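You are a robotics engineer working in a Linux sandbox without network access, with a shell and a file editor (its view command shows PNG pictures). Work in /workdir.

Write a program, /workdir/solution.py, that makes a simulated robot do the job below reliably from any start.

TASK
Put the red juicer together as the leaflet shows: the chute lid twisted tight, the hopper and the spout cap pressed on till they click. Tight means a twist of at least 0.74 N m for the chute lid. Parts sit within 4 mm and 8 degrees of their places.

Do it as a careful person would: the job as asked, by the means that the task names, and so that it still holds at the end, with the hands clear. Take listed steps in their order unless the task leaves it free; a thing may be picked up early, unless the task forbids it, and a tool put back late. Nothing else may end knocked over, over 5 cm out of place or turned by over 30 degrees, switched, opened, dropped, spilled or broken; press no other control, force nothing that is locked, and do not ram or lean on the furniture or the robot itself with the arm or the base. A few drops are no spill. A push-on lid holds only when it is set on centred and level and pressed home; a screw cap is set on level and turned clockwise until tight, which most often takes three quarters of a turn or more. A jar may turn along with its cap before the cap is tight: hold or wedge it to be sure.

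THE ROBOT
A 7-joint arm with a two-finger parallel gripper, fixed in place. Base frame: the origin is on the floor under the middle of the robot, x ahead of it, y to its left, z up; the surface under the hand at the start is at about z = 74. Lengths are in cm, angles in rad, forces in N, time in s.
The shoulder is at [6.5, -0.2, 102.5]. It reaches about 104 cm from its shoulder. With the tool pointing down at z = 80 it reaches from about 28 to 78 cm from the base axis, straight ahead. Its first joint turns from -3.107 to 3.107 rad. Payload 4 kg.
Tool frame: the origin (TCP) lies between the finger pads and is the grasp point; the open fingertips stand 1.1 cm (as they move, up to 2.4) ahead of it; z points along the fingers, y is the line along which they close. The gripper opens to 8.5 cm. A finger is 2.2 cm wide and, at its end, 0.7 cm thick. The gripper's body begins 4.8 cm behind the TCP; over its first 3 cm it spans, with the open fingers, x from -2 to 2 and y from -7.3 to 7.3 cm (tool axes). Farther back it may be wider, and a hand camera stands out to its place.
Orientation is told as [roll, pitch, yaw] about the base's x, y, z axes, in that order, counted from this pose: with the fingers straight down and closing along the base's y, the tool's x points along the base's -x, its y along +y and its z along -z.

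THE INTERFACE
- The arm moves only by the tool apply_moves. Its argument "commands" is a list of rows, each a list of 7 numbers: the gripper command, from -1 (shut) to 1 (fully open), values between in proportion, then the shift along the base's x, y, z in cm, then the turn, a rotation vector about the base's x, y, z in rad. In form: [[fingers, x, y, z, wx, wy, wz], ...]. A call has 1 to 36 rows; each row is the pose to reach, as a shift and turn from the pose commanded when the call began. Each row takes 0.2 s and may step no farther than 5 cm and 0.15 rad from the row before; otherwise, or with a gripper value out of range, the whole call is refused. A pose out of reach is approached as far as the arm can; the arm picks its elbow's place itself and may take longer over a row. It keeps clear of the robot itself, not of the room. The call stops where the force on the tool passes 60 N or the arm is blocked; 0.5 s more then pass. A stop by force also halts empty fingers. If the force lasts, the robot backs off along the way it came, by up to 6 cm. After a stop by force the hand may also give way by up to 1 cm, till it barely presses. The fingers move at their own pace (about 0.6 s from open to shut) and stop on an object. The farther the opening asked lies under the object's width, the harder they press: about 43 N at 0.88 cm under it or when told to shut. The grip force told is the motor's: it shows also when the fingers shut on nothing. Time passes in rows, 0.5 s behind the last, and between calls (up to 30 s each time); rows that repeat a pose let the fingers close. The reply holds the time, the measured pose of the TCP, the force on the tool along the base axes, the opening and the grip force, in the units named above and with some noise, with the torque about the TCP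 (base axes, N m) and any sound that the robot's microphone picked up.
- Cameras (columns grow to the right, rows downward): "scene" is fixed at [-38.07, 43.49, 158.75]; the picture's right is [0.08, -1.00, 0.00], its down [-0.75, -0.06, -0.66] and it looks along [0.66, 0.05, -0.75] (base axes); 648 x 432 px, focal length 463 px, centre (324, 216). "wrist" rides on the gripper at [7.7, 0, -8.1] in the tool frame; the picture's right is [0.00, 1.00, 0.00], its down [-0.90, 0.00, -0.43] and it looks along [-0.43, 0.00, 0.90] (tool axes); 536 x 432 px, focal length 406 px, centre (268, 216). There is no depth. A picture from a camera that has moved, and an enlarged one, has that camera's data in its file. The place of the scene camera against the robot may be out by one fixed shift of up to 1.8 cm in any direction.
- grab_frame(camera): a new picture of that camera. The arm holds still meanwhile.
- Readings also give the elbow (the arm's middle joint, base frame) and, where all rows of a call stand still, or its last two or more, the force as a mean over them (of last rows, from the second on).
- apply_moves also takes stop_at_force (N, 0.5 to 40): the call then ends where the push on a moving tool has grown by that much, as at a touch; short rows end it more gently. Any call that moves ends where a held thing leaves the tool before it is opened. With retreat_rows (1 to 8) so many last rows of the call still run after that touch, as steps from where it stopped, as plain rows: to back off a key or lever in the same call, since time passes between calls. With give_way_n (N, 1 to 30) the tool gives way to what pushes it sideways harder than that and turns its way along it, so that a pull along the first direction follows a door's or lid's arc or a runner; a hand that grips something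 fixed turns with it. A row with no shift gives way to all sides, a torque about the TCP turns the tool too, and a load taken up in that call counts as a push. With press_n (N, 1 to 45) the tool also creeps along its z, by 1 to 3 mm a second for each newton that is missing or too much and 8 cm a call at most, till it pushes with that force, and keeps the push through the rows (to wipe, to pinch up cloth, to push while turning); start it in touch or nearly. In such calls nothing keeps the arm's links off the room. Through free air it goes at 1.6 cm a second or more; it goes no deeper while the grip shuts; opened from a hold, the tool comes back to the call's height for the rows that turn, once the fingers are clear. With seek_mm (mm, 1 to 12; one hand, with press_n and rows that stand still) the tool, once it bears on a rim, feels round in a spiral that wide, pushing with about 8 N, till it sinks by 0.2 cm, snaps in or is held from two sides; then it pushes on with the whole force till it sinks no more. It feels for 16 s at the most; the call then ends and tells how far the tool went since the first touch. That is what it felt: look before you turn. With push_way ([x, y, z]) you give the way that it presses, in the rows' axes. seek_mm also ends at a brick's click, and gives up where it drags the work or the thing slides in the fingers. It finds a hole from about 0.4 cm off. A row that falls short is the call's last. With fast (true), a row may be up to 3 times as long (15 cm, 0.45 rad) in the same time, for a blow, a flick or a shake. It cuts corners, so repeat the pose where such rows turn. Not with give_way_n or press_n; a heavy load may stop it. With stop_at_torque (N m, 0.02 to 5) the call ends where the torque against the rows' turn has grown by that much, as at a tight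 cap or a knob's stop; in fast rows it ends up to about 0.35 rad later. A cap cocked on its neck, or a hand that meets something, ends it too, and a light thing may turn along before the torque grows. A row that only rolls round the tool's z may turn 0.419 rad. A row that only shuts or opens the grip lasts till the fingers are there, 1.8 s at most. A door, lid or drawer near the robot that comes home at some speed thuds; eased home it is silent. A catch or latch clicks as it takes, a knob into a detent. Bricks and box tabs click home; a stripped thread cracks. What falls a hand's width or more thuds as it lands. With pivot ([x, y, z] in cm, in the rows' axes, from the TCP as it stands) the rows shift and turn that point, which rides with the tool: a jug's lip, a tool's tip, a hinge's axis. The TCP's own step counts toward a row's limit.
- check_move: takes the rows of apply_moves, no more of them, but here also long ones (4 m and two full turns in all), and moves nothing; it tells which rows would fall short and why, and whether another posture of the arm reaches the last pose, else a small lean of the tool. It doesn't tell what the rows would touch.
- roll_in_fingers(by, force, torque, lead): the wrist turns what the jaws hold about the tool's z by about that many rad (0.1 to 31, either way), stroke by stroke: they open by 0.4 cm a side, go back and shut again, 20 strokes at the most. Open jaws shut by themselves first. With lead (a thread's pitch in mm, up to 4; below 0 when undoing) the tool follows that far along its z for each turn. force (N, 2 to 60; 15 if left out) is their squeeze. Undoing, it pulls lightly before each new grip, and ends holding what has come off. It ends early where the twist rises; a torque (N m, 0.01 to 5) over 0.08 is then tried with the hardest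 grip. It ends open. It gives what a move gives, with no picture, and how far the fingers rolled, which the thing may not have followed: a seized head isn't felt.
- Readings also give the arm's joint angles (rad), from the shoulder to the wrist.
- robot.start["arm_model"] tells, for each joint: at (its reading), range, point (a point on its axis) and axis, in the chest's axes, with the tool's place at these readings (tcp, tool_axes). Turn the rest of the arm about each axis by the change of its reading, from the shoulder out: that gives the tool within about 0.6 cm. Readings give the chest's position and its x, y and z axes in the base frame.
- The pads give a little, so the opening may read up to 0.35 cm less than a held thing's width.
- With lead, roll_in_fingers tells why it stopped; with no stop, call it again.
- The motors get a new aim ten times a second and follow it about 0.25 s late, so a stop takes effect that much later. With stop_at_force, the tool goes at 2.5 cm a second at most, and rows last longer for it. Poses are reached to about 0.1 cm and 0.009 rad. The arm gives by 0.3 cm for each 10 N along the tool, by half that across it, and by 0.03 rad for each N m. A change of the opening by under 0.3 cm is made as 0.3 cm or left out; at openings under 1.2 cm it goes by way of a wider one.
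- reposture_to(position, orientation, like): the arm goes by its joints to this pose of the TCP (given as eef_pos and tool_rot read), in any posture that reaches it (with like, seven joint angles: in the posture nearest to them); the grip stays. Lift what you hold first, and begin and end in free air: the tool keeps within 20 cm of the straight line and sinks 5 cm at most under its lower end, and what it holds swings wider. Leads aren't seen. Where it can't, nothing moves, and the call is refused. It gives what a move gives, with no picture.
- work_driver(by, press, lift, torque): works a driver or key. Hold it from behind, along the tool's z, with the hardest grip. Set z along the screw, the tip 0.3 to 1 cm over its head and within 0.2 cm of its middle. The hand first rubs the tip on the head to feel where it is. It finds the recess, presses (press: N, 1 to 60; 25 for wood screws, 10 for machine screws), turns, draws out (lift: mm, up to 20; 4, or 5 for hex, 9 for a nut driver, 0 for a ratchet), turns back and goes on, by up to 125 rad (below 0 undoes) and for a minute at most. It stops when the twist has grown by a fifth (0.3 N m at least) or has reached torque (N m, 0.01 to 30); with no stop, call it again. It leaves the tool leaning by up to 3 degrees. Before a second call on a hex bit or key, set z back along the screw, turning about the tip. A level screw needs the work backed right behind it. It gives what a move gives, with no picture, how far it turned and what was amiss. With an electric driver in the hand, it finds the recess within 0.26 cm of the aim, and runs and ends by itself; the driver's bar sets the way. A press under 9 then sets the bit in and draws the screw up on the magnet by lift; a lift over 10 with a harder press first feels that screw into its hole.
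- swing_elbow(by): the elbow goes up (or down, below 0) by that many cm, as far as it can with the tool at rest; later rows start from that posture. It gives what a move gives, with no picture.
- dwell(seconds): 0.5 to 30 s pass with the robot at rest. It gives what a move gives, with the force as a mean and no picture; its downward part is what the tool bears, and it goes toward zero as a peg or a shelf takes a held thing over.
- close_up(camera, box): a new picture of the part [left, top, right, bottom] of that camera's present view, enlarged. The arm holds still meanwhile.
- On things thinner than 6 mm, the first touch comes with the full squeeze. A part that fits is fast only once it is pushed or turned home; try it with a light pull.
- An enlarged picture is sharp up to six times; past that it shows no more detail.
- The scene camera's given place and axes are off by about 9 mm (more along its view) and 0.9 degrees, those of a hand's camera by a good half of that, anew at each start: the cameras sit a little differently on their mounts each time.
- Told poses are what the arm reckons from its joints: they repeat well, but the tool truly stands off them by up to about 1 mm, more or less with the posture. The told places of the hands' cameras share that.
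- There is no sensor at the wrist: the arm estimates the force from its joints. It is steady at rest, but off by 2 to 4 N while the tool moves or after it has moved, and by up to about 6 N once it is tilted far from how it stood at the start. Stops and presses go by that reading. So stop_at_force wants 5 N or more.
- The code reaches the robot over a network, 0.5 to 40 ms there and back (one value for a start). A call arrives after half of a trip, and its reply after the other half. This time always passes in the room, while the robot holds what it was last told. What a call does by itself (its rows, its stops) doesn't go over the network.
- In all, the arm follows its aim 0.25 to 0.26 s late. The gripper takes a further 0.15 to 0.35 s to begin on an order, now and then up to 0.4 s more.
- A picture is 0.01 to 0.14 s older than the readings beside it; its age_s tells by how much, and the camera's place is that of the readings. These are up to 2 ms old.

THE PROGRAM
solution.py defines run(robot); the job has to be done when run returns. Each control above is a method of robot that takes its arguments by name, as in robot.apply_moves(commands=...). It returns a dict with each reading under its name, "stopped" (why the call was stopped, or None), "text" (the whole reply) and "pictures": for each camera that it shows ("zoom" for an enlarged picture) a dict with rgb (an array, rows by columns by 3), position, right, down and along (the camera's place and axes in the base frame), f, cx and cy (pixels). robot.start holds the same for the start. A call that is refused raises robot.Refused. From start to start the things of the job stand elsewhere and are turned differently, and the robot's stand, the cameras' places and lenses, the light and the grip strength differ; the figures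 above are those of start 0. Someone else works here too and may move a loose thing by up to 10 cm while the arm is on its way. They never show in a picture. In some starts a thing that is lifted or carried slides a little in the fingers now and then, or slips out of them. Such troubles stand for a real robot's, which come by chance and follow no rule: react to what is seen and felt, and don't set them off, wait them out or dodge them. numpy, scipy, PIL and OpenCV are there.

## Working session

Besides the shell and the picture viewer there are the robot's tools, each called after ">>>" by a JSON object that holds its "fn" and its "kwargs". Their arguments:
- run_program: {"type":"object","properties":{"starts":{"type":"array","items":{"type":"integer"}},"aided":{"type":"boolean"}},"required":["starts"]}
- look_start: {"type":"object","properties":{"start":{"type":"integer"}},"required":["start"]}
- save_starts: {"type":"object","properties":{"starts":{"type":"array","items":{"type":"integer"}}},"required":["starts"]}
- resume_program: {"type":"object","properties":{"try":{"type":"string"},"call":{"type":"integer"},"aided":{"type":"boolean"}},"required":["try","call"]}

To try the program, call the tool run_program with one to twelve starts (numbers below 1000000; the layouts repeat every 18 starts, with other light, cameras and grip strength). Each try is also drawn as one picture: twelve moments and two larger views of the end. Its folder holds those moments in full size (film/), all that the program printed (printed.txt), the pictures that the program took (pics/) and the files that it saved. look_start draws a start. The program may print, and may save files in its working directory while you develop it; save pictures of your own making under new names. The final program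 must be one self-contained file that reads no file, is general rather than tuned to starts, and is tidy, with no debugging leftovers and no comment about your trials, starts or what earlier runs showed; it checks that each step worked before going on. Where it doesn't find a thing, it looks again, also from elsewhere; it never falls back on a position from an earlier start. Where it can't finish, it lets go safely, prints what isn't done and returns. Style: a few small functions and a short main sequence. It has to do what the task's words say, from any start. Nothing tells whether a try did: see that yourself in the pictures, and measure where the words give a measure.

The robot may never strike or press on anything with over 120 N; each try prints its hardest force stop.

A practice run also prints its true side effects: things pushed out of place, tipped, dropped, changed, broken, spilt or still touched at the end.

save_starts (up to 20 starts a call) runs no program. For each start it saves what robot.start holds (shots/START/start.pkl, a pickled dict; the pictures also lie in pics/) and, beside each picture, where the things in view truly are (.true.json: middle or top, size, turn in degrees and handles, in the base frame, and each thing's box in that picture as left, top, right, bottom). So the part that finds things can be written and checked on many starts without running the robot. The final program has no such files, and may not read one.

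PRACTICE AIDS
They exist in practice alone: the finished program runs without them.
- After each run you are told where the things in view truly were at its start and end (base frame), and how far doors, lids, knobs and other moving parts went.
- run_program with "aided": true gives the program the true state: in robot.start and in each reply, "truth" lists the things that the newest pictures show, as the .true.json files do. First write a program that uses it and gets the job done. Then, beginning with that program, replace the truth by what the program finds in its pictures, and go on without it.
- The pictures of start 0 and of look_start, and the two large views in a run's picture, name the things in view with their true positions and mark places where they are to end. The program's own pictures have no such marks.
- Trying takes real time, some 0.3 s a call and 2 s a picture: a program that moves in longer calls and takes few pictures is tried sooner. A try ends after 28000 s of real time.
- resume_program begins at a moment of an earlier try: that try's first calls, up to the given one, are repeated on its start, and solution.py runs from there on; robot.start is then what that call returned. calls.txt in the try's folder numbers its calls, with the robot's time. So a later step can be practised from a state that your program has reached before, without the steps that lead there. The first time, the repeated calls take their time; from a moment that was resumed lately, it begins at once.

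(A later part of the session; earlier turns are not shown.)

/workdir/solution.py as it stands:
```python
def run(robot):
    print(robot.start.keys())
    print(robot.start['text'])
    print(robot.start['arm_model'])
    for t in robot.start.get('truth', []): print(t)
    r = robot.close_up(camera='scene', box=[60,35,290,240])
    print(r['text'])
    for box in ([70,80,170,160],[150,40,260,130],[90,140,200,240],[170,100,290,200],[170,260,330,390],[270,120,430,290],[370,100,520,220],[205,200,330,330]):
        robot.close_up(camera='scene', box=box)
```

View /workdir/pics/s0.png

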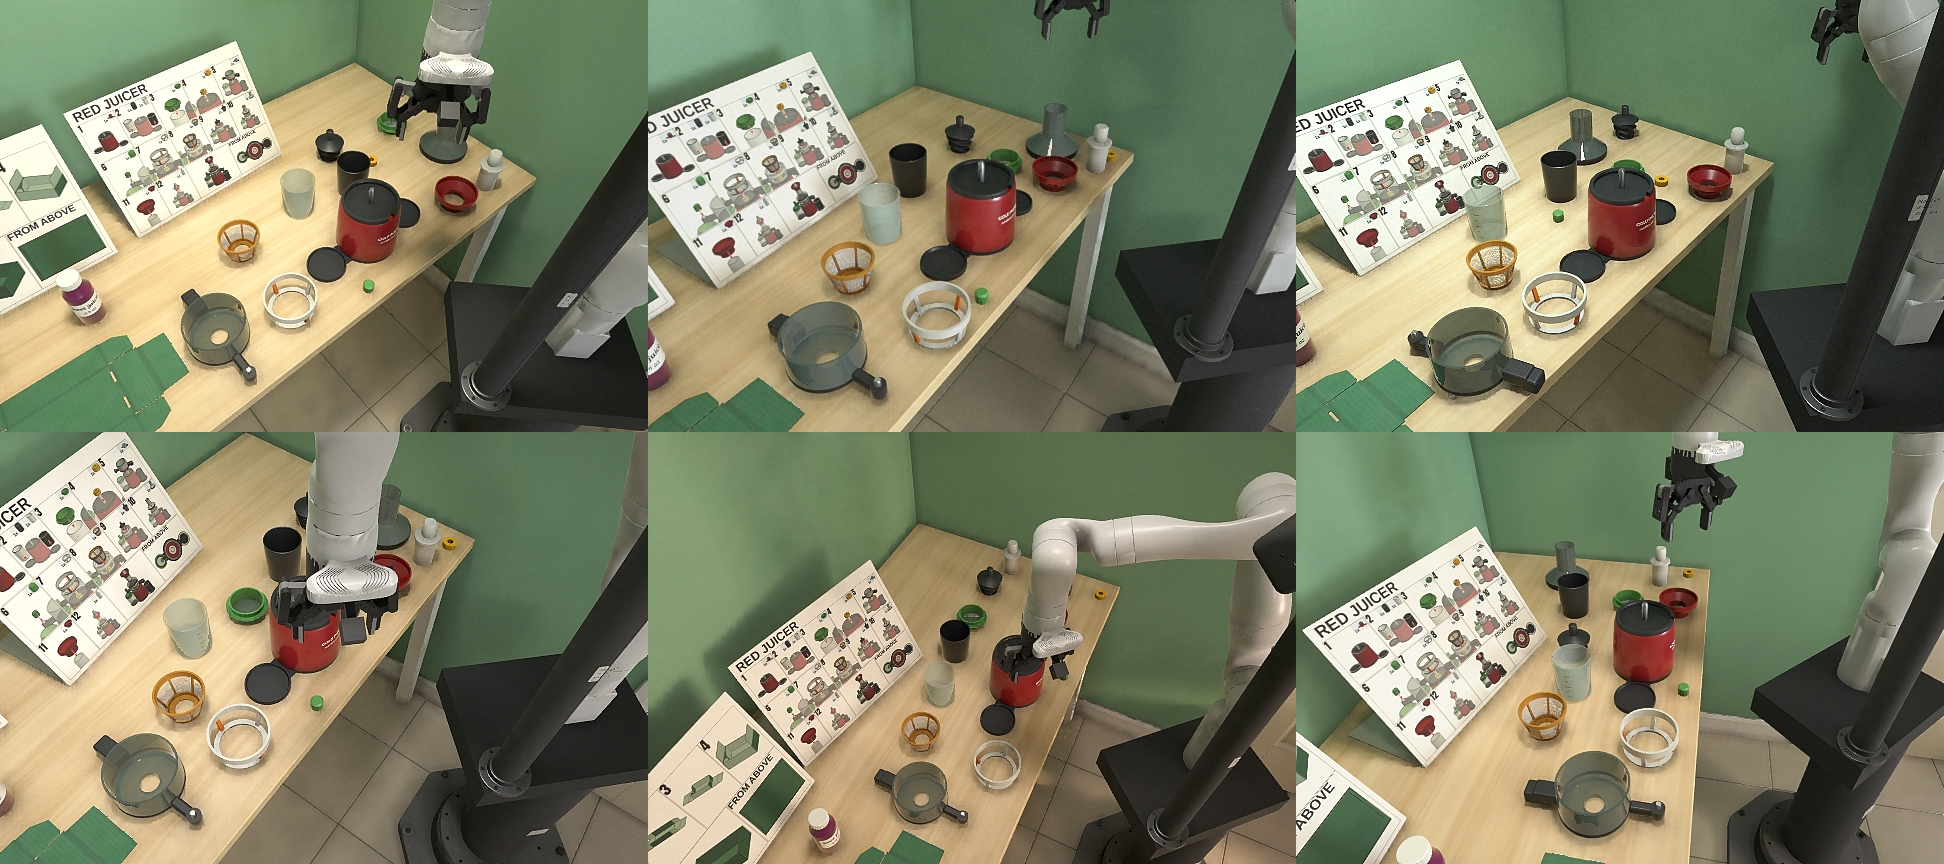

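View /workdir/pics/s1.png

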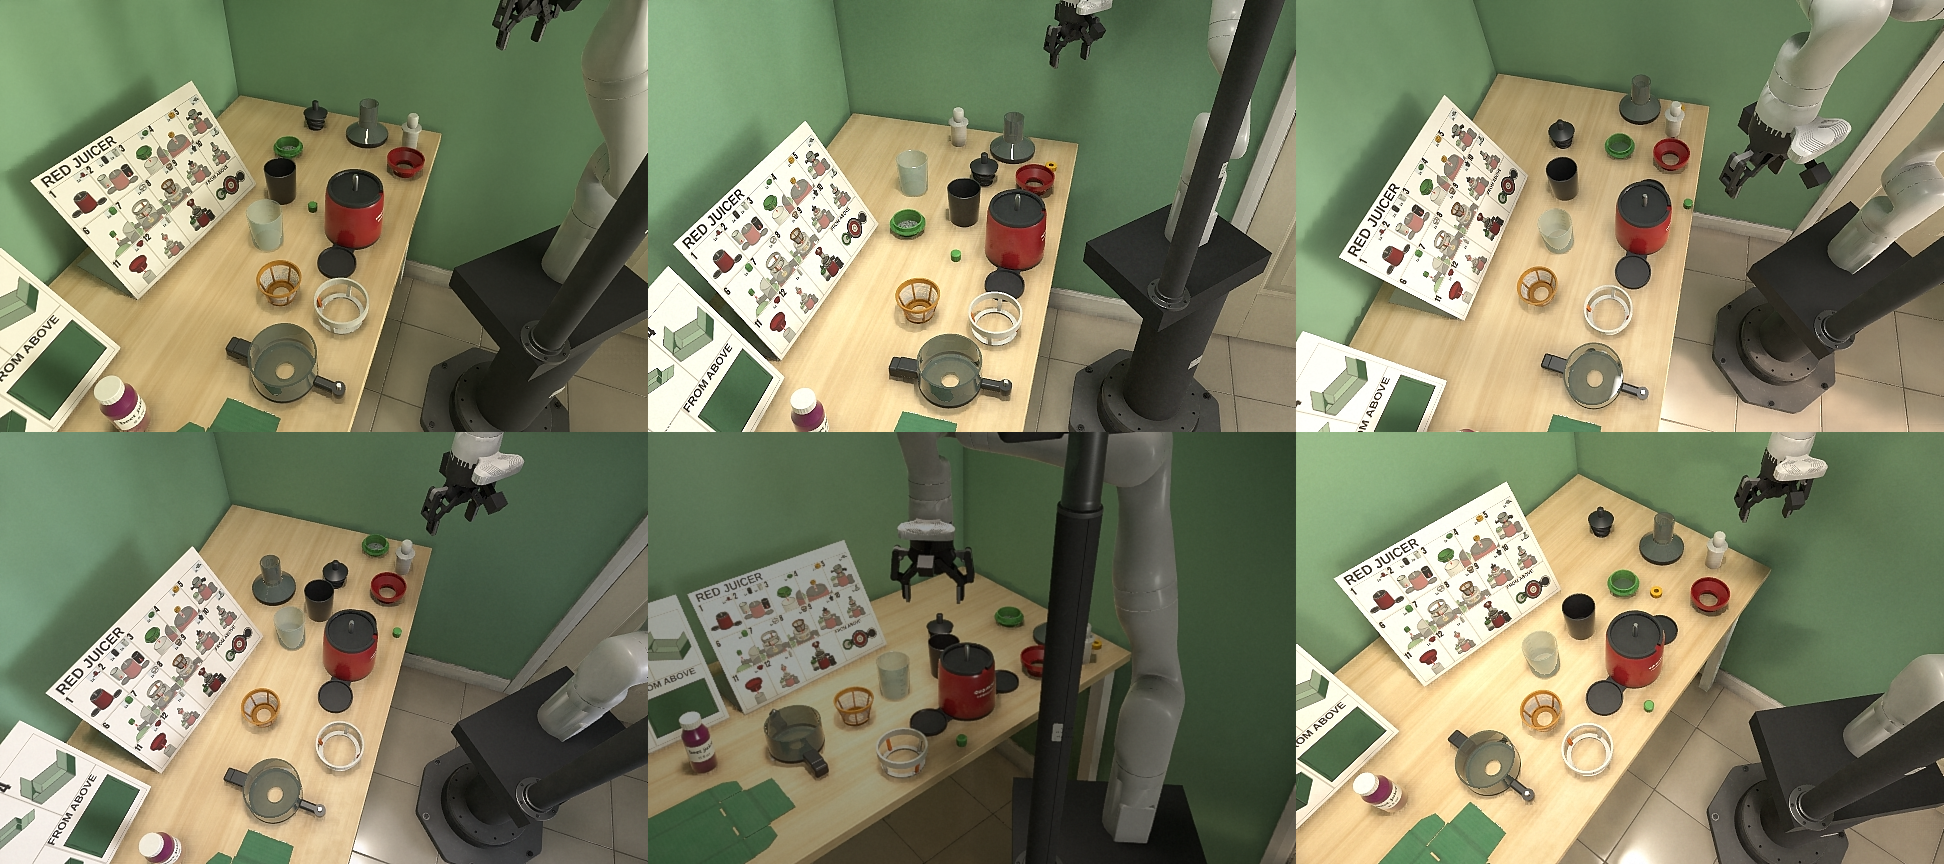

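View /workdir/pics/s2.png

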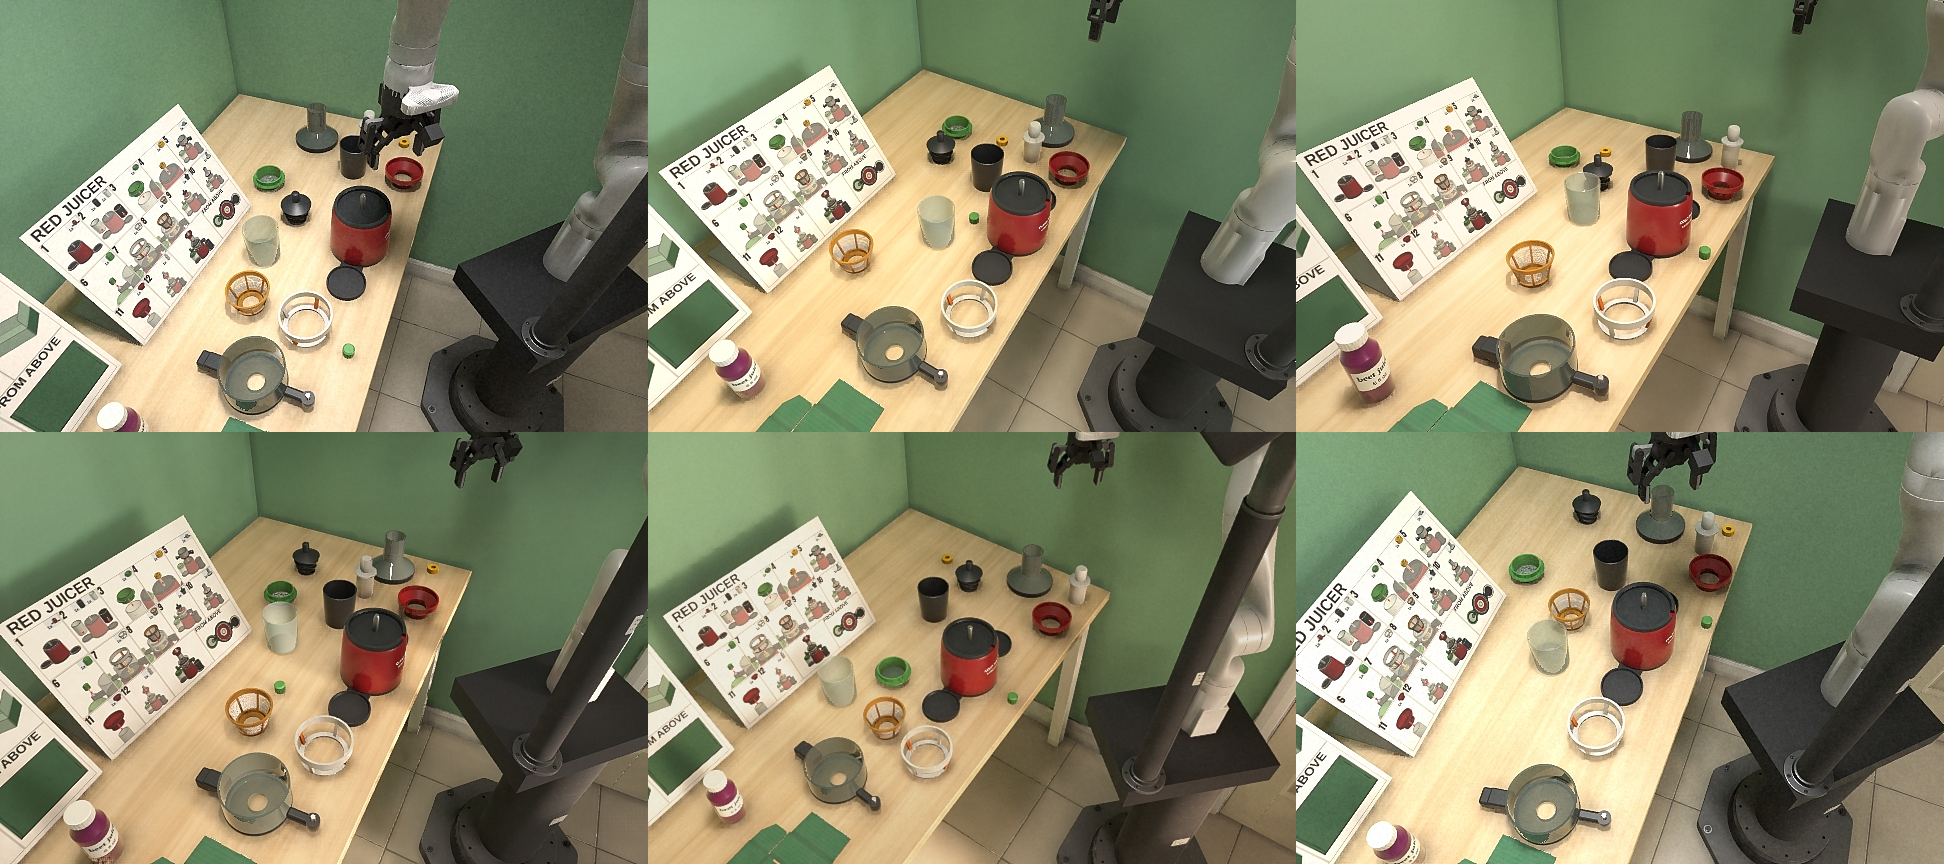

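```bash
cd /workdir && cat > tools.py <<'EOF'
import json, pickle, numpy as np
def truth(j):
    d={}
    for c in ('scene','wrist'):
        for t in json.load(open(f'shots/{j}/pics/000_{c}.true.json'))['things']:
            d[t['name']]=t
    return d
EOF
python3 -c "
from tools import *
names=list(truth(0))
print(names)
for j in range(18):
    d=truth(j); b=d['motor base']; a=np.radians(b['yaw']); R=np.array([[np.cos(a),np.sin(a)],[-np.sin(a),np.cos(a)]])
    print(j,'base',b['centre'],b['yaw'],'robot',np.round(R@(-np.array(b['centre'][:2]))), b['size'], b['foot_top_z'])
    print('   ',' '.join('%s(%d,%d|%d)'%(n.split()[0][:3]+n.split()[1][:2],*(R@(np.array(d[n]['centre'][:2])-b['centre'][:2])),(d[n]['yaw']-b['yaw']+180)%360-180) if n in d else n+'?' for n in names[1:]))
    print('    maxreach', max(np.hypot(d[n]['centre'][0]-6,d[n]['centre'][1]) for n in d).round(1), min(np.hypot(d[n]['centre'][0]-6,d[n]['centre'][1]) for n in d).round(1), [n for n in d if n not in names], set(d[n]['tilt'] for n in d))
for n in names: print(n,set(tuple(truth(j)[n]['size']) for j in range(18) if n in truth(j)))
"
```

```text
['motor base', 'juice beaker', 'pulp beaker', 'froth sieve', 'shaft seal', 'juicing bowl', 'wiper cage', 'cone strainer', 'screw auger', 'food pusher', 'spout cap', 'chute lid', 'feed hopper']
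0 base [26.0, 39.8, 82.2] -45.0 robot [ 10. -47.] [32.2, 14.0, 16.5] [74.0, 90.5]
    juibe(-6,17|60) pulbe(7,13|-172) frosi(32,24|46) shase(18,17|-171) juibo(-38,0|91) wipca(-23,-3|5) const(-23,14|-9) scrau(11,26|179) foopu(34,-6|28) spoca(-8,-10|-108) chuli(37,9|-80) feeho(23,-5|93)
    maxreach 69.5 38.2 [] {0}
1 base [26.4, 46.9, 82.2] -46.0 robot [ 15. -52.] [32.2, 14.0, 16.5] [74.0, 90.5]
    juibe(-11,15|127) pulbe(3,20|104) frosi(22,9|-7) shase(41,-9|-87) juibo(-38,0|92) wipca(-23,-8|84) const(-24,10|30) scrau(23,22|163) foopu(35,-8|-83) spoca(-14,-10|100) chuli(36,4|89) feeho(23,-3|88)
    maxreach 75.4 42.0 [] {0}
2 base [35.0, 42.4, 82.2] -47.0 robot [  7. -55.] [32.2, 14.0, 16.5] [74.0, 90.5]
    juibe(-15,22|-63) pulbe(4,21|-176) frosi(19,14|0) shase(22,6|70) juibo(-39,-2|-71) wipca(-23,-4|3) const(-24,10|90) scrau(36,28|82) foopu(38,-3|175) spoca(-3,14|-25) chuli(21,30|128) feeho(26,-4|91)
    maxreach 82.6 48.4 [] {0}
3 base [26.0, 46.9, 82.2] -45.0 robot [ 15. -52.] [32.2, 14.0, 16.5] [74.0, 90.5]
    juibe(-13,17|-9) pulbe(12,15|-137) frosi(0,14|123) shase(42,-9|-31) juibo(-38,3|90) wipca(-23,-4|0) const(-24,8|13) scrau(28,20|-176) foopu(34,-6|39) spoca(-9,-10|15) chuli(36,5|92) feeho(22,-4|94)
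    maxreach 76.3 43.2 [] {0}
4 base [40.5, 33.6, 82.2] -44.0 robot [ -6. -52.] [32.2, 14.0, 16.5] [74.0, 90.5]
    juibe(-11,16|64) pulbe(3,18|-49) frosi(16,19|69) shase(41,-10|-88) juibo(-37,7|87) wipca(-24,-4|-2) const(-24,14|1) scrau(29,20|119) foopu(40,17|-64) spoca(7,-10|-103) chute lid? feeho(24,0|-14)
    maxreach 77.9 38.9 [] {0}
5 base [36.6, 36.3, 82.2] -45.0 robot [ -0. -52.] [32.2, 14.0, 16.5] [74.0, 90.5]
    juibe(-11,13|-88) pulbe(17,20|88) frosi(22,7|5) shase(42,-7|144) juibo(-37,2|90) wipca(-23,-4|-2) const(-22,15|65) scrau(0,16|13) foopu(36,0|-33) spoca(-7,-9|71) chuli(33,27|134) feeho(22,-5|88)
    maxreach 80.3 39.3 [] {0}
6 base [36.6, 36.3, 82.2] -45.0 robot [ -0. -52.] [32.2, 14.0, 16.5] [74.0, 90.5]
    juibe(-10,17|103) pulbe(4,20|131) frosi(23,27|-103) shase(44,-4|176) juibo(-38,0|87) wipca(-23,-5|179) const(-23,8|-69) scrau(38,24|141) foopu(36,-5|-78) spoca(2,11|175) chuli(38,7|83) feeho(25,-6|-10)
    maxreach 79.4 46.2 [] {0}
7 base [22.9, 37.7, 82.2] -45.0 robot [ 10. -43.] [32.2, 14.0, 16.5] [74.0, 90.5]
    juibe(16,29|3) pulbe(8,14|-27) frosi(1,26|-81) shase(33,-3|-53) juibo(-37,5|91) wipca(-23,0|0) const(-23,15|-145) scrau(24,12|151) foopu(40,23|158) spoca(-5,12|89) chuli(39,8|85) feeho(24,0|79)
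    maxreach 68.5 39.0 [] {0}
8 base [38.7, 39.2, 82.2] -45.0 robot [  0. -55.] [32.2, 14.0, 16.5] [74.0, 90.5]
    juibe(-7,19|86) pulbe(7,22|-19) frosi(25,11|52) shase(44,-3|-52) juibo(-37,2|85) wipca(-23,3|0) const(-21,19|24) scrau(24,28|60) foopu(35,-2|11) spoca(10,-10|-125) chuli(42,8|-1) feeho(23,-3|90)
    maxreach 81.4 40.8 [] {0}
9 base [43.6, 36.3, 82.2] -45.0 robot [ -5. -56.] [32.2, 14.0, 16.5] [74.0, 90.5]
    juibe(1,16|-123) pulbe(12,12|0) frosi(41,3|-175) shase(42,-6|-154) juibo(-37,5|88) wipca(-24,-5|-2) const(-21,14|1) scrau(24,11|67) foopu(35,-6|-32) spoca(11,-10|44) chuli(16,27|111) feeho(24,-4|175)
    maxreach 81.9 43.8 [] {0}
10 base [40.1, 32.7, 82.2] -45.0 robot [ -5. -51.] [32.2, 14.0, 16.5] [74.0, 90.5]
    juibe(-10,14|-3) pulbe(3,13|95) frosi(33,19|32) shase(42,-5|-7) juibo(-38,12|-91) wipca(-23,-6|2) const(-23,12|2) scrau(12,24|173) foopu(34,-6|-76) spoca(-10,-10|-43) chuli(37,5|84) feeho(22,-2|89)
    maxreach 75.6 38.3 [] {0}
11 base [33.0, 46.9, 82.2] -45.0 robot [ 10. -56.] [32.2, 14.0, 16.5] [74.0, 90.5]
    juibe(-13,16|-179) pulbe(0,16|-151) frosi(17,16|-78) shase(21,7|100) juibo(-38,9|91) wipca(-24,-5|6) const(-23,7|3) scrau(30,33|50) foopu(39,0|-4) spoca(-7,-9|110) chuli(35,15|-24) feeho(26,-5|92)
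    maxreach 87.7 47.8 [] {0}
12 base [31.1, 39.4, 82.2] -41.0 robot [  2. -50.] [32.2, 14.0, 16.5] [74.0, 90.5]
    juibe(-9,20|-179) pulbe(24,7|177) frosi(14,28|105) shase(40,-4|-17) juibo(-37,10|86) wipca(-24,5|81) const(-22,18|92) scrau(3,16|-27) foopu(37,6|124) spoca(-27,-4|-175) chuli(35,21|-170) feeho(24,-6|88)
    maxreach 74.8 43.6 [] {0}
13 base [48.3, 14.4, 82.2] -89.0 robot [ 14. -49.] [32.2, 14.0, 16.5] [74.0, 90.5]
    juibe(-10,14|-144) pulbe(11,14|-7) frosi(25,31|168) shase(27,17|31) juibo(-37,6|89) wipca(-24,-1|-5) const(-24,26|33) scrau(13,28|-134) foopu(25,8|172) spoca(-1,10|-178) chuli(37,7|-98) feeho(23,-2|88)
    maxreach 78.9 41.0 [] {0}
14 base [45.8, 20.4, 82.2] -92.0 robot [ 22. -45.] [32.2, 14.0, 16.5] [74.0, 90.5]
    juibe(-1,18|-179) pulbe(23,11|-64) frosi(16,36|-74) shase(25,29|-147) juibo(-39,0|101) wipca(-23,-5|4) const(-23,14|-18) scrau(10,22|175) foopu(37,-1|5) spoca(0,-11|76) chuli(38,10|103) feeho(23,-5|89)
    maxreach 76.3 34.0 [] {0}
15 base [23.9, 38.3, 82.2] -45.0 robot [ 10. -44.] [32.2, 14.0, 16.5] [74.0, 90.5]
    juibe(0,21|132) pulbe(12,13|12) frosi(13,30|-18) shase(43,0|-16) juibo(-37,5|93) wipca(-23,0|-3) const(-23,15|11) scrau(27,30|145) foopu(25,12|-62) spoca(-13,15|121) chuli(37,9|93) feeho(24,-2|97)
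    maxreach 71.8 38.6 [] {0}
16 base [28.1, 47.8, 82.2] -44.0 robot [ 13. -54.] [32.2, 14.0, 16.5] [74.0, 90.5]
    juibe(-21,21|173) pulbe(12,19|113) frosi(-10,14|158) shase(32,28|-68) juibo(-38,6|86) wipca(-24,-5|1) const(-23,6|8) scrau(26,17|-103) foopu(38,-9|142) spoca(-1,-12|-134) chuli(37,4|87) feeho(25,-8|177)
    maxreach 81.0 41.4 [] {0}
17 base [33.0, 32.7, 82.2] -45.0 robot [ -0. -46.] [32.2, 14.0, 16.5] [74.0, 90.5]
    juibe(-11,16|-136) pulbe(15,13|88) frosi(9,33|-32) shase(41,-8|-56) juibo(-39,2|101) wipca(-23,0|1) const(0,17|89) scrau(33,27|-30) foopu(33,-4|-7) spoca(10,-11|30) chuli(37,8|93) feeho(23,-8|-95)
    maxreach 76.1 31.4 [] {0}
motor base {(32.2, 14.0, 16.5)}
juice beaker {(8.0, 7.8, 9.5)}
pulp beaker {(8.0, 7.8, 9.5)}
froth sieve {(8.4, 8.4, 3.1)}
shaft seal {(3.2, 3.0, 1.4)}
juicing bowl {(23.2, 12.1, 7.2)}
wiper cage {(10.7, 10.7, 5.0)}
cone strainer {(8.9, 8.9, 5.6)}
screw auger {(7.5, 7.5, 8.8)}
food pusher {(5.6, 5.6, 11.2)}
spout cap {(2.4, 2.4, 2.1)}
chute lid {(12.5, 12.5, 11.2)}
feed hopper {(9.9, 9.9, 4.4)}
```

```bash
cd /workdir && cat > lib0.py <<'EOF'
import numpy as np
from scipy.spatial.transform import Rotation as Rot
R0 = np.diag([-1.0, 1.0, -1.0])
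CAM = np.array([7.7, 0, -8.1])
TILT = np.arctan2(0.4303, 0.9027)
def orient(yaw, pitch=0.0):
    return Rot.from_euler('xyz', [0, pitch, yaw]).as_matrix() @ R0
class Arm:
    def __init__(s, robot):
        s.robot = robot; s.grip = 1.0; s.take(robot.start); s.verbose = True
        s.truth = {}
        s.take(robot.start)
    def take(s, r):
        s.r = r
        if 'eef_pos' in r:
            s.pos = np.array(r['eef_pos'], float)
            s.R = Rot.from_euler('xyz', r['tool_rot']).as_matrix() @ R0
        if hasattr(s, 'truth'):
            for t in r.get('truth', []) or []: s.truth[t['name']] = t
        return r
    def rows(s, pos, R, step=4.0, turn=0.13):
        d = np.array(pos, float) - s.pos
        w = Rot.from_matrix(R @ s.R.T).as_rotvec()
        n = int(max(1, np.ceil(np.linalg.norm(d) / step), np.ceil(np.linalg.norm(w) / turn)))
        return [[s.grip, *(d * k / n), *(w * k / n)] for k in range(1, n + 1)]
    def go(s, pos, R=None, step=4.0, turn=0.13, **kw):
        R = s.R if R is None else R
        while True:
            rows = s.rows(pos, R, step, turn)
            r = s.take(s.robot.apply_moves(commands=[[float(v) for v in q] for q in rows[:36]], **kw))
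            if len(rows) <= 36 or r['stopped']: break
        s.log('go', pos)
        return r
    def log(s, what, pos=None):
        r = s.r
        if s.verbose:
            print(what, None if pos is None else np.round(pos, 2), '->', r['eef_pos'], r['tool_rot'], 'F', r['ft_force'], 'T', r['torque'], 'w', r['grip_width'], r['grasp_force'], 'stop', r['stopped'], 'q', np.round(r['joint angles'],2), 't', r['t'])
    def look_pose(s, target, dist, yaw, elev=np.pi/2):
        R = orient(yaw, TILT - (np.pi/2 - elev))
        along = R @ np.array([-0.4303, 0, 0.9027])
        return np.array(target) - along * dist - R @ CAM, R
EOF
cat > exp.py <<'EOF'
def run(robot):
    a = Arm(robot)
    T = dict(a.truth)
    print(a.r['text'])
    first = True
    for name in ['motor base','pulp beaker','juice beaker','cone strainer','wiper cage','juicing bowl','spout cap','feed hopper','food pusher','chute lid','froth sieve','screw auger','shaft seal']:
        t = T[name]; c = np.array(t['centre'])
        az = np.arctan2(c[1], c[0]-6)
        p, R = a.look_pose([c[0],c[1],t['foot_top_z'][1]], 26, az)
        a.go([p[0],p[1],max(p[2],100)], R)
        if first: print(a.r['text'], a.r['pictures'].keys()); first=False
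        r = robot.grab_frame(camera='wrist')
        pic = r['pictures']['wrist']
        d = c - pic['position']; z = d @ pic['along']
        u, v = pic['cx'] + pic['f']*(d@pic['right'])/z, pic['cy'] + pic['f']*(d@pic['down'])/z
        h = pic['f']*min(t['size'][0],16)*0.7/z
        r = robot.close_up(camera='wrist', box=[int(u-h*1.24),int(v-h),int(u+h*1.24),int(v+h)])
        print(name, r['text'])
EOF
cat lib0.py exp.py > solution.py
```

```text
(no output)
```

>>> {"fn": "run_program", "kwargs": {"starts": [0], "aided": true}}

```text
start 0: the program crashed; ended at 4 s after 9 calls; force stops 0; side effects: none; picture: runs/003_start0/film.png
truly, at the start (base frame, cm): motor base middle [26.0, 39.8, 82.2], turned -45.0 degrees; juice beaker middle [33.7, 56.2, 78.8], turned 15.0 degrees; pulp beaker middle [41.1, 43.9, 78.8], turned 143.0 degrees; froth sieve middle [66.6, 34.0, 75.5], turned 1.0 degrees; shaft seal middle [51.3, 39.3, 74.7], turned 144.0 degrees; juicing bowl middle [-1.1, 67.0, 77.6], turned 46.0 degrees; wiper cage middle [6.6, 54.3, 76.5], turned -40.0 degrees; cone strainer middle [19.6, 67.2, 76.8], turned -54.0 degrees; screw auger middle [52.7, 50.5, 78.4], turned 134.0 degrees; food pusher middle [45.8, 10.6, 79.6], turned -17.0 degrees; spout cap middle [12.7, 38.8, 75.0], turned -153.0 degrees; chute lid middle [59.2, 20.0, 79.6], turned -125.0 degrees; feed hopper middle [39.1, 19.0, 76.2], turned 48.0 degrees
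truly, at the end (base frame, cm): motor base middle [26.0, 39.8, 82.2], turned -45.0 degrees; juice beaker middle [33.7, 56.2, 78.8], turned 15.0 degrees; pulp beaker middle [41.1, 43.9, 78.8], turned 143.0 degrees; froth sieve middle [66.6, 34.0, 75.5], turned 1.0 degrees; shaft seal middle [51.3, 39.3, 74.7], turned 144.0 degrees; juicing bowl middle [-1.1, 67.0, 77.6], turned 46.0 degrees; wiper cage middle [6.6, 54.3, 76.5], turned -40.0 degrees; cone strainer middle [19.6, 67.2, 76.8], turned -54.0 degrees; screw auger middle [52.7, 50.5, 78.4], turned 134.0 degrees; food pusher middle [45.8, 10.6, 79.6], turned -17.0 degrees; spout cap middle [12.7, 38.8, 75.0], turned -153.0 degrees; chute lid middle [59.2, 20.0, 79.6], turned -125.0 degrees; feed hopper middle [39.1, 19.0, 76.2], turned 48.0 degrees
t: 0.0
eef_pos: [19.56, 32.12, 110.52]
tool_rot: [0.0, 0.0, 0.0]
ft_force: [0.0, 0.0, 0.0]
torque: [0.0, 0.0, 0.0]
grip_width: 8.52
grasp_force: 0.1
joint angles: [1.168, 0.086, 0.0, 1.58, 0.0, 1.477, 1.974]
elbow: [7.89, 3.09, 144.4]
chest position: [-0.0, -0.0, 102.49]
chest axes: [[1.0, -0.0002, 0.0], [0.0002, 1.0, 0.0], [0.0, 0.0, 1.0]]
go [ 27.56  42.9  105.88] -> [27.44, 42.69, 105.83] [0.0, 0.438, 1.091] F [1.8, -0.6, 0.7] T [0.01, 0.12, 0.11] w 8.52 0.1 stop None q [ 1.04  0.78 -0.18  0.74  0.09  2.05  3.06] t 2.5
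t: 2.5
eef_pos: [27.44, 42.69, 105.83]
tool_rot: [0.0, 0.438, 1.091]
ft_force: [1.8, -0.6, 0.7]
torque: [0.01, 0.12, 0.11]
grip_width: 8.52
grasp_force: 0.1
joint angles: [1.037, 0.785, -0.18, 0.745, 0.094, 2.054, 3.063]
elbow: [21.6, 25.3, 132.3]
joints allow a turn about the tool's z of: [6.283, 0.0]
chest position: [-0.0, -0.0, 102.49]
chest axes: [[1.0, 0.0, 0.0], [0.0, 1.0, 0.0], [0.0, 0.0, 1.0]] dict_keys([])
motor base 1.63 times; it has an f, cx and cy of its own
go [ 43.26  46.61 100.  ] -> [29.44, 43.05, 104.88] [-0.004, 0.426, 1.061] F [0.3, -1.4, 1.1] T [0.07, 0.01, 0.14] w 8.52 0.1 stop None q [ 1.01  0.82 -0.18  0.71  0.1   2.05  3.07] t 3.3
pulp beaker 3.53 times; it has an f, cx and cy of its own
go [ 35.23  59.31 100.  ] -> [29.51, 43.36, 104.66] [-0.004, 0.424, 1.063] F [0.6, -0.9, 1.2] T [0.04, -0.06, 0.11] w 8.52 0.0 stop None q [ 1.02  0.83 -0.18  0.7   0.1   2.05  3.07] t 4.0
Traceback (most recent call last):
  File "solution.py", line 58, in run
    r = robot.close_up(camera='wrist', box=[int(u-h*1.24),int(v-h),int(u+h*1.24),int(v+h)])
Refused: 455 is not a number from 0 to 432
```

```bash
cd /workdir && cat >> lib0.py <<'EOF'
    def zoom(s, c, size, camera='wrist'):
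        pic = s.robot.grab_frame(camera=camera)['pictures'][camera]
        c = np.array(c); H, W = pic['rgb'].shape[:2]
        d = c - pic['position']; z = d @ pic['along']
        u, v = pic['cx'] + pic['f']*(d@pic['right'])/z, pic['cy'] + pic['f']*(d@pic['down'])/z
        h = min(pic['f']*size*0.5/z, H/2-1); w = h*W/H
        u = np.clip(u, w, W-w); v = np.clip(v, h, H-h)
        return s.robot.close_up(camera=camera, box=[int(u-w),int(v-h),int(u+w),int(v+h)])
    def turn_to(s, yaw):
        # yaw unwrapped
        cur = np.arctan2(-s.R[1,0], -s.R[0,0])
        az = np.arctan2(s.pos[1], s.pos[0]-6)
        cur = az - (az - cur) % (2*np.pi)
        n = int(np.ceil(abs(yaw-cur)/0.4))
        if n:
            rows = [[s.grip,0,0,0,0,0,(yaw-cur)*k/n] for k in range(1,n+1)]
            s.take(s.robot.apply_moves(commands=rows)); s.log('turn')
EOF
cat > exp.py <<'EOF'
def run(robot):
    a = Arm(robot)
    T = dict(a.truth)
    a.turn_to(-1.9)
    for name in ['motor base','pulp beaker','juice beaker','cone strainer','wiper cage','juicing bowl','spout cap','feed hopper','food pusher','chute lid','froth sieve','screw auger','shaft seal']:
        t = T[name]; c = np.array(t['centre'])
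        az = np.arctan2(c[1], c[0]-6)
        p, R = a.look_pose([c[0],c[1],t['foot_top_z'][1]], 26, az-np.pi)
        a.go([p[0],p[1],max(p[2],100)], R)
        r = a.zoom(c, min(t['size'][0],17)*1.5)
EOF
cat lib0.py exp.py > solution.py
```

```text
(no output)
```

>>> {"fn": "run_program", "kwargs": {"starts": [0], "aided": true}}

```text
start 0: the program ran to its end; ended at 27 s after 40 calls; force stops 0; side effects: none; picture: runs/004_start0/film.png
truly, at the start (base frame, cm): motor base middle [26.0, 39.8, 82.2], turned -45.0 degrees; juice beaker middle [33.7, 56.2, 78.8], turned 15.0 degrees; pulp beaker middle [41.1, 43.9, 78.8], turned 143.0 degrees; froth sieve middle [66.6, 34.0, 75.5], turned 1.0 degrees; shaft seal middle [51.3, 39.3, 74.7], turned 144.0 degrees; juicing bowl middle [-1.1, 67.0, 77.6], turned 46.0 degrees; wiper cage middle [6.6, 54.3, 76.5], turned -40.0 degrees; cone strainer middle [19.6, 67.2, 76.8], turned -54.0 degrees; screw auger middle [52.7, 50.5, 78.4], turned 134.0 degrees; food pusher middle [45.8, 10.6, 79.6], turned -17.0 degrees; spout cap middle [12.7, 38.8, 75.0], turned -153.0 degrees; chute lid middle [59.2, 20.0, 79.6], turned -125.0 degrees; feed hopper middle [39.1, 19.0, 76.2], turned 48.0 degrees
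truly, at the end (base frame, cm): motor base middle [26.0, 39.8, 82.2], turned -45.0 degrees; juice beaker middle [33.7, 56.2, 78.8], turned 15.0 degrees; pulp beaker middle [41.1, 43.9, 78.8], turned 143.0 degrees; froth sieve middle [66.6, 34.0, 75.5], turned 1.0 degrees; shaft seal middle [51.3, 39.3, 74.7], turned 144.0 degrees; juicing bowl middle [-1.1, 67.0, 77.6], turned 46.0 degrees; wiper cage middle [6.6, 54.3, 76.5], turned -40.0 degrees; cone strainer middle [19.6, 67.2, 76.8], turned -54.0 degrees; screw auger middle [52.7, 50.5, 78.4], turned 134.0 degrees; food pusher middle [45.8, 10.6, 79.6], turned -17.0 degrees; spout cap middle [12.7, 38.8, 75.0], turned -153.0 degrees; chute lid middle [59.2, 20.0, 79.6], turned -125.0 degrees; feed hopper middle [39.1, 19.0, 76.2], turned 48.0 degrees
truly, parts that move: green tray right inner wall turns from 90 (shut) to 0 (open) degrees: -0 at the start, -0 to -0 on the way, -0 at the end; green tray right wall top turns from 90 (shut) to 0 (open) degrees: -0 at the start, -0 to -0 on the way, -0 at the end; green tray right front ear turns from 90 (shut) to 0 (open) degrees: -0 at the start, -0 to -0 on the way, -0 at the end
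.08  0.44  1.59 -0.04  1.48  0.11] t 2.5
go [ 24.44  36.7  105.88] -> [24.47, 36.74, 105.9] [0.003, 0.442, -2.028] F [0.0, 0.6, 1.7] T [-0.33, -0.18, -0.08] w 8.52 0.1 stop None q [ 1.54 -0.06  0.41  1.97  0.04  0.78 -0.03] t 3.8
go [ 38.94  41.19 100.  ] -> [38.99, 41.12, 99.91] [-0.003, 0.448, -2.241] F [0.3, 0.9, 2.3] T [-0.36, 0.07, -0.16] w 8.52 0.0 stop None q [ 1.3   0.3   0.53  1.8  -0.31  0.65  0.29] t 5.5
go [ 32.17  53.09 100.  ] -> [32.2, 53.12, 100.13] [0.004, 0.442, -2.037] F [0.3, 0.4, 1.3] T [-0.22, -0.02, -0.19] w 8.52 0.0 stop None q [ 1.4   0.44  0.42  1.58 -0.29  0.74  0.23] t 7.6
go [ 18.91  63.8  100.  ] -> [18.92, 63.86, 99.93] [0.003, 0.445, -1.765] F [-1.2, 0.3, 1.3] T [-0.05, -0.38, -0.22] w 8.52 0.0 stop None q [ 1.57  0.56  0.34  1.36 -0.28  0.81  0.2 ] t 9.1
go [  6.56  50.83 100.  ] -> [6.52, 50.84, 99.95] [-0.004, 0.45, -1.585] F [0.0, -0.4, 0.7] T [0.05, 0.0, -0.08] w 8.52 0.0 stop None q [ 1.52  0.24 -0.04  1.84  0.02  0.6  -0.02] t 12.0
go [ -0.73  63.55 100.  ] -> [-0.77, 63.58, 99.96] [-0.002, 0.436, -1.466] F [0.1, 0.0, 0.7] T [-0.17, -0.29, 0.06] w 8.52 0.1 stop None q [ 1.62  0.53 -0.08  1.39  0.06  0.79 -0.04] t 13.4
go [ 12.11  35.39 100.  ] -> [12.21, 35.29, 100.13] [-0.002, 0.454, -1.742] F [-0.3, 1.2, 1.1] T [-0.39, 0.0, -0.25] w 8.52 0.0 stop None q [ 1.28 -0.11 -0.1   2.22 -0.04  0.57  0.05] t 15.9
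go [ 36.09  17.27 100.  ] -> [36.0, 17.29, 99.9] [0.002, 0.443, -2.614] F [-0.6, 1.9, 1.6] T [-0.47, -0.05, -0.29] w 8.52 0.1 stop None q [ 0.86 -0.15  0.3   2.26  0.1   0.58 -0.1 ] t 18.1
go [ 42.45   9.71 100.58] -> [42.51, 9.75, 100.68] [-0.004, 0.445, -2.883] F [0.7, 1.0, 1.1] T [-0.39, 0.28, -0.15] w 8.52 0.0 stop None q [ 0.73 -0.08  0.44  2.17  0.08  0.6  -0.07] t 19.2
go [ 55.96  18.78 100.58] -> [55.89, 18.82, 100.54] [0.009, 0.442, -2.78] F [0.5, -0.1, 1.1] T [-0.29, 0.03, -0.17] w 8.52 0.0 stop None q [ 0.7   0.3   0.44  1.76 -0.23  0.67  0.2 ] t 20.9
go [ 63.58  32.3  100.  ] -> [63.61, 32.17, 100.01] [-0.004, 0.448, -2.634] F [0.6, 0.5, 1.8] T [-0.23, 0.31, 0.01] w 8.52 0.0 stop None q [ 0.7   0.58  0.33  1.33 -0.28  0.82  0.2 ] t 23.0
go [ 50.35  47.96 100.  ] -> [50.38, 48.01, 99.99] [0.002, 0.447, -2.316] F [0.2, 0.4, 1.2] T [-0.18, -0.11, -0.15] w 8.52 0.2 stop None q [ 0.98  0.56  0.26  1.35 -0.22  0.8   0.16] t 25.5
go [ 48.68  37.03 100.  ] -> [48.61, 36.93, 99.99] [0.0, 0.445, -2.424] F [0.0, 0.0, 0.7] T [-0.24, 0.05, 0.0] w 8.52 0.1 stop None q [ 0.92  0.36  0.29  1.68 -0.19  0.68  0.17] t 26.6
```

```bash
cd /workdir && cat >> tools.py <<'EOF'
from PIL import Image
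import glob
def montage(fs, out, cols=3, scale=1.0):
    ims=[Image.open(f).convert('RGB') if isinstance(f,str) else Image.fromarray(f) for f in fs]
    w=max(i.size[0] for i in ims); h=max(i.size[1] for i in ims)
    rows=(len(ims)+cols-1)//cols
    W=Image.new('RGB',(w*cols,h*rows))
    for j,im in enumerate(ims): W.paste(im,((j%cols)*w,(j//cols)*h))
    if scale!=1: W=W.resize((int(W.size[0]*scale),int(W.size[1]*scale)),Image.LANCZOS)
    W.save(out)
def load(f):
    d=json.load(open(f.replace('.png','.json')))
    d={k:(np.array(v) if isinstance(v,list) else v) for k,v in d.items()}
    d['rgb']=np.array(Image.open(f).convert('RGB'))
    return d
EOF
ls runs/004_start0/pics | head -60 | tr '\n' ' '; python3 -c "
from tools import *
fs=sorted(glob.glob('runs/004_start0/pics/*zoom.png'))
montage(fs[:6],'pics/m0.png'); montage(fs[6:],'pics/m1.png',4)
"; cat runs/004_start0/pics/003_*.json
```

```text
000_scene.json 000_scene.png 000_wrist.json 000_wrist.png 003_wrist.json 003_wrist.png 004_zoom.json 004_zoom.png 007_wrist.json 007_wrist.png 008_zoom.json 008_zoom.png 010_wrist.json 010_wrist.png 011_zoom.json 011_zoom.png 013_wrist.json 013_wrist.png 014_zoom.json 014_zoom.png 017_wrist.json 017_wrist.png 018_zoom.json 018_zoom.png 020_wrist.json 020_wrist.png 021_zoom.json 021_zoom.png 023_wrist.json 023_wrist.png 024_zoom.json 024_zoom.png 027_wrist.json 027_wrist.png 028_zoom.json 028_zoom.png 030_wrist.json 030_wrist.png 031_zoom.json 031_zoom.png 033_wrist.json 033_wrist.png 034_zoom.json 034_zoom.png 036_wrist.json 036_wrist.png 037_zoom.json 037_zoom.png 040_wrist.json 040_wrist.png 041_zoom.json 041_zoom.png 043_wrist.json 043_wrist.png 044_zoom.json 044_zoom.png {"position": [25.94, 39.88, 116.65], "right": [0.8962, -0.4434, 0.003], "down": [-0.4435, -0.8963,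 0.0025], "along": [0.0016, -0.0036, -1.0], "f": 405.8, "cx": 268.0, "cy": 216.0, "age_s": 0.097}
```

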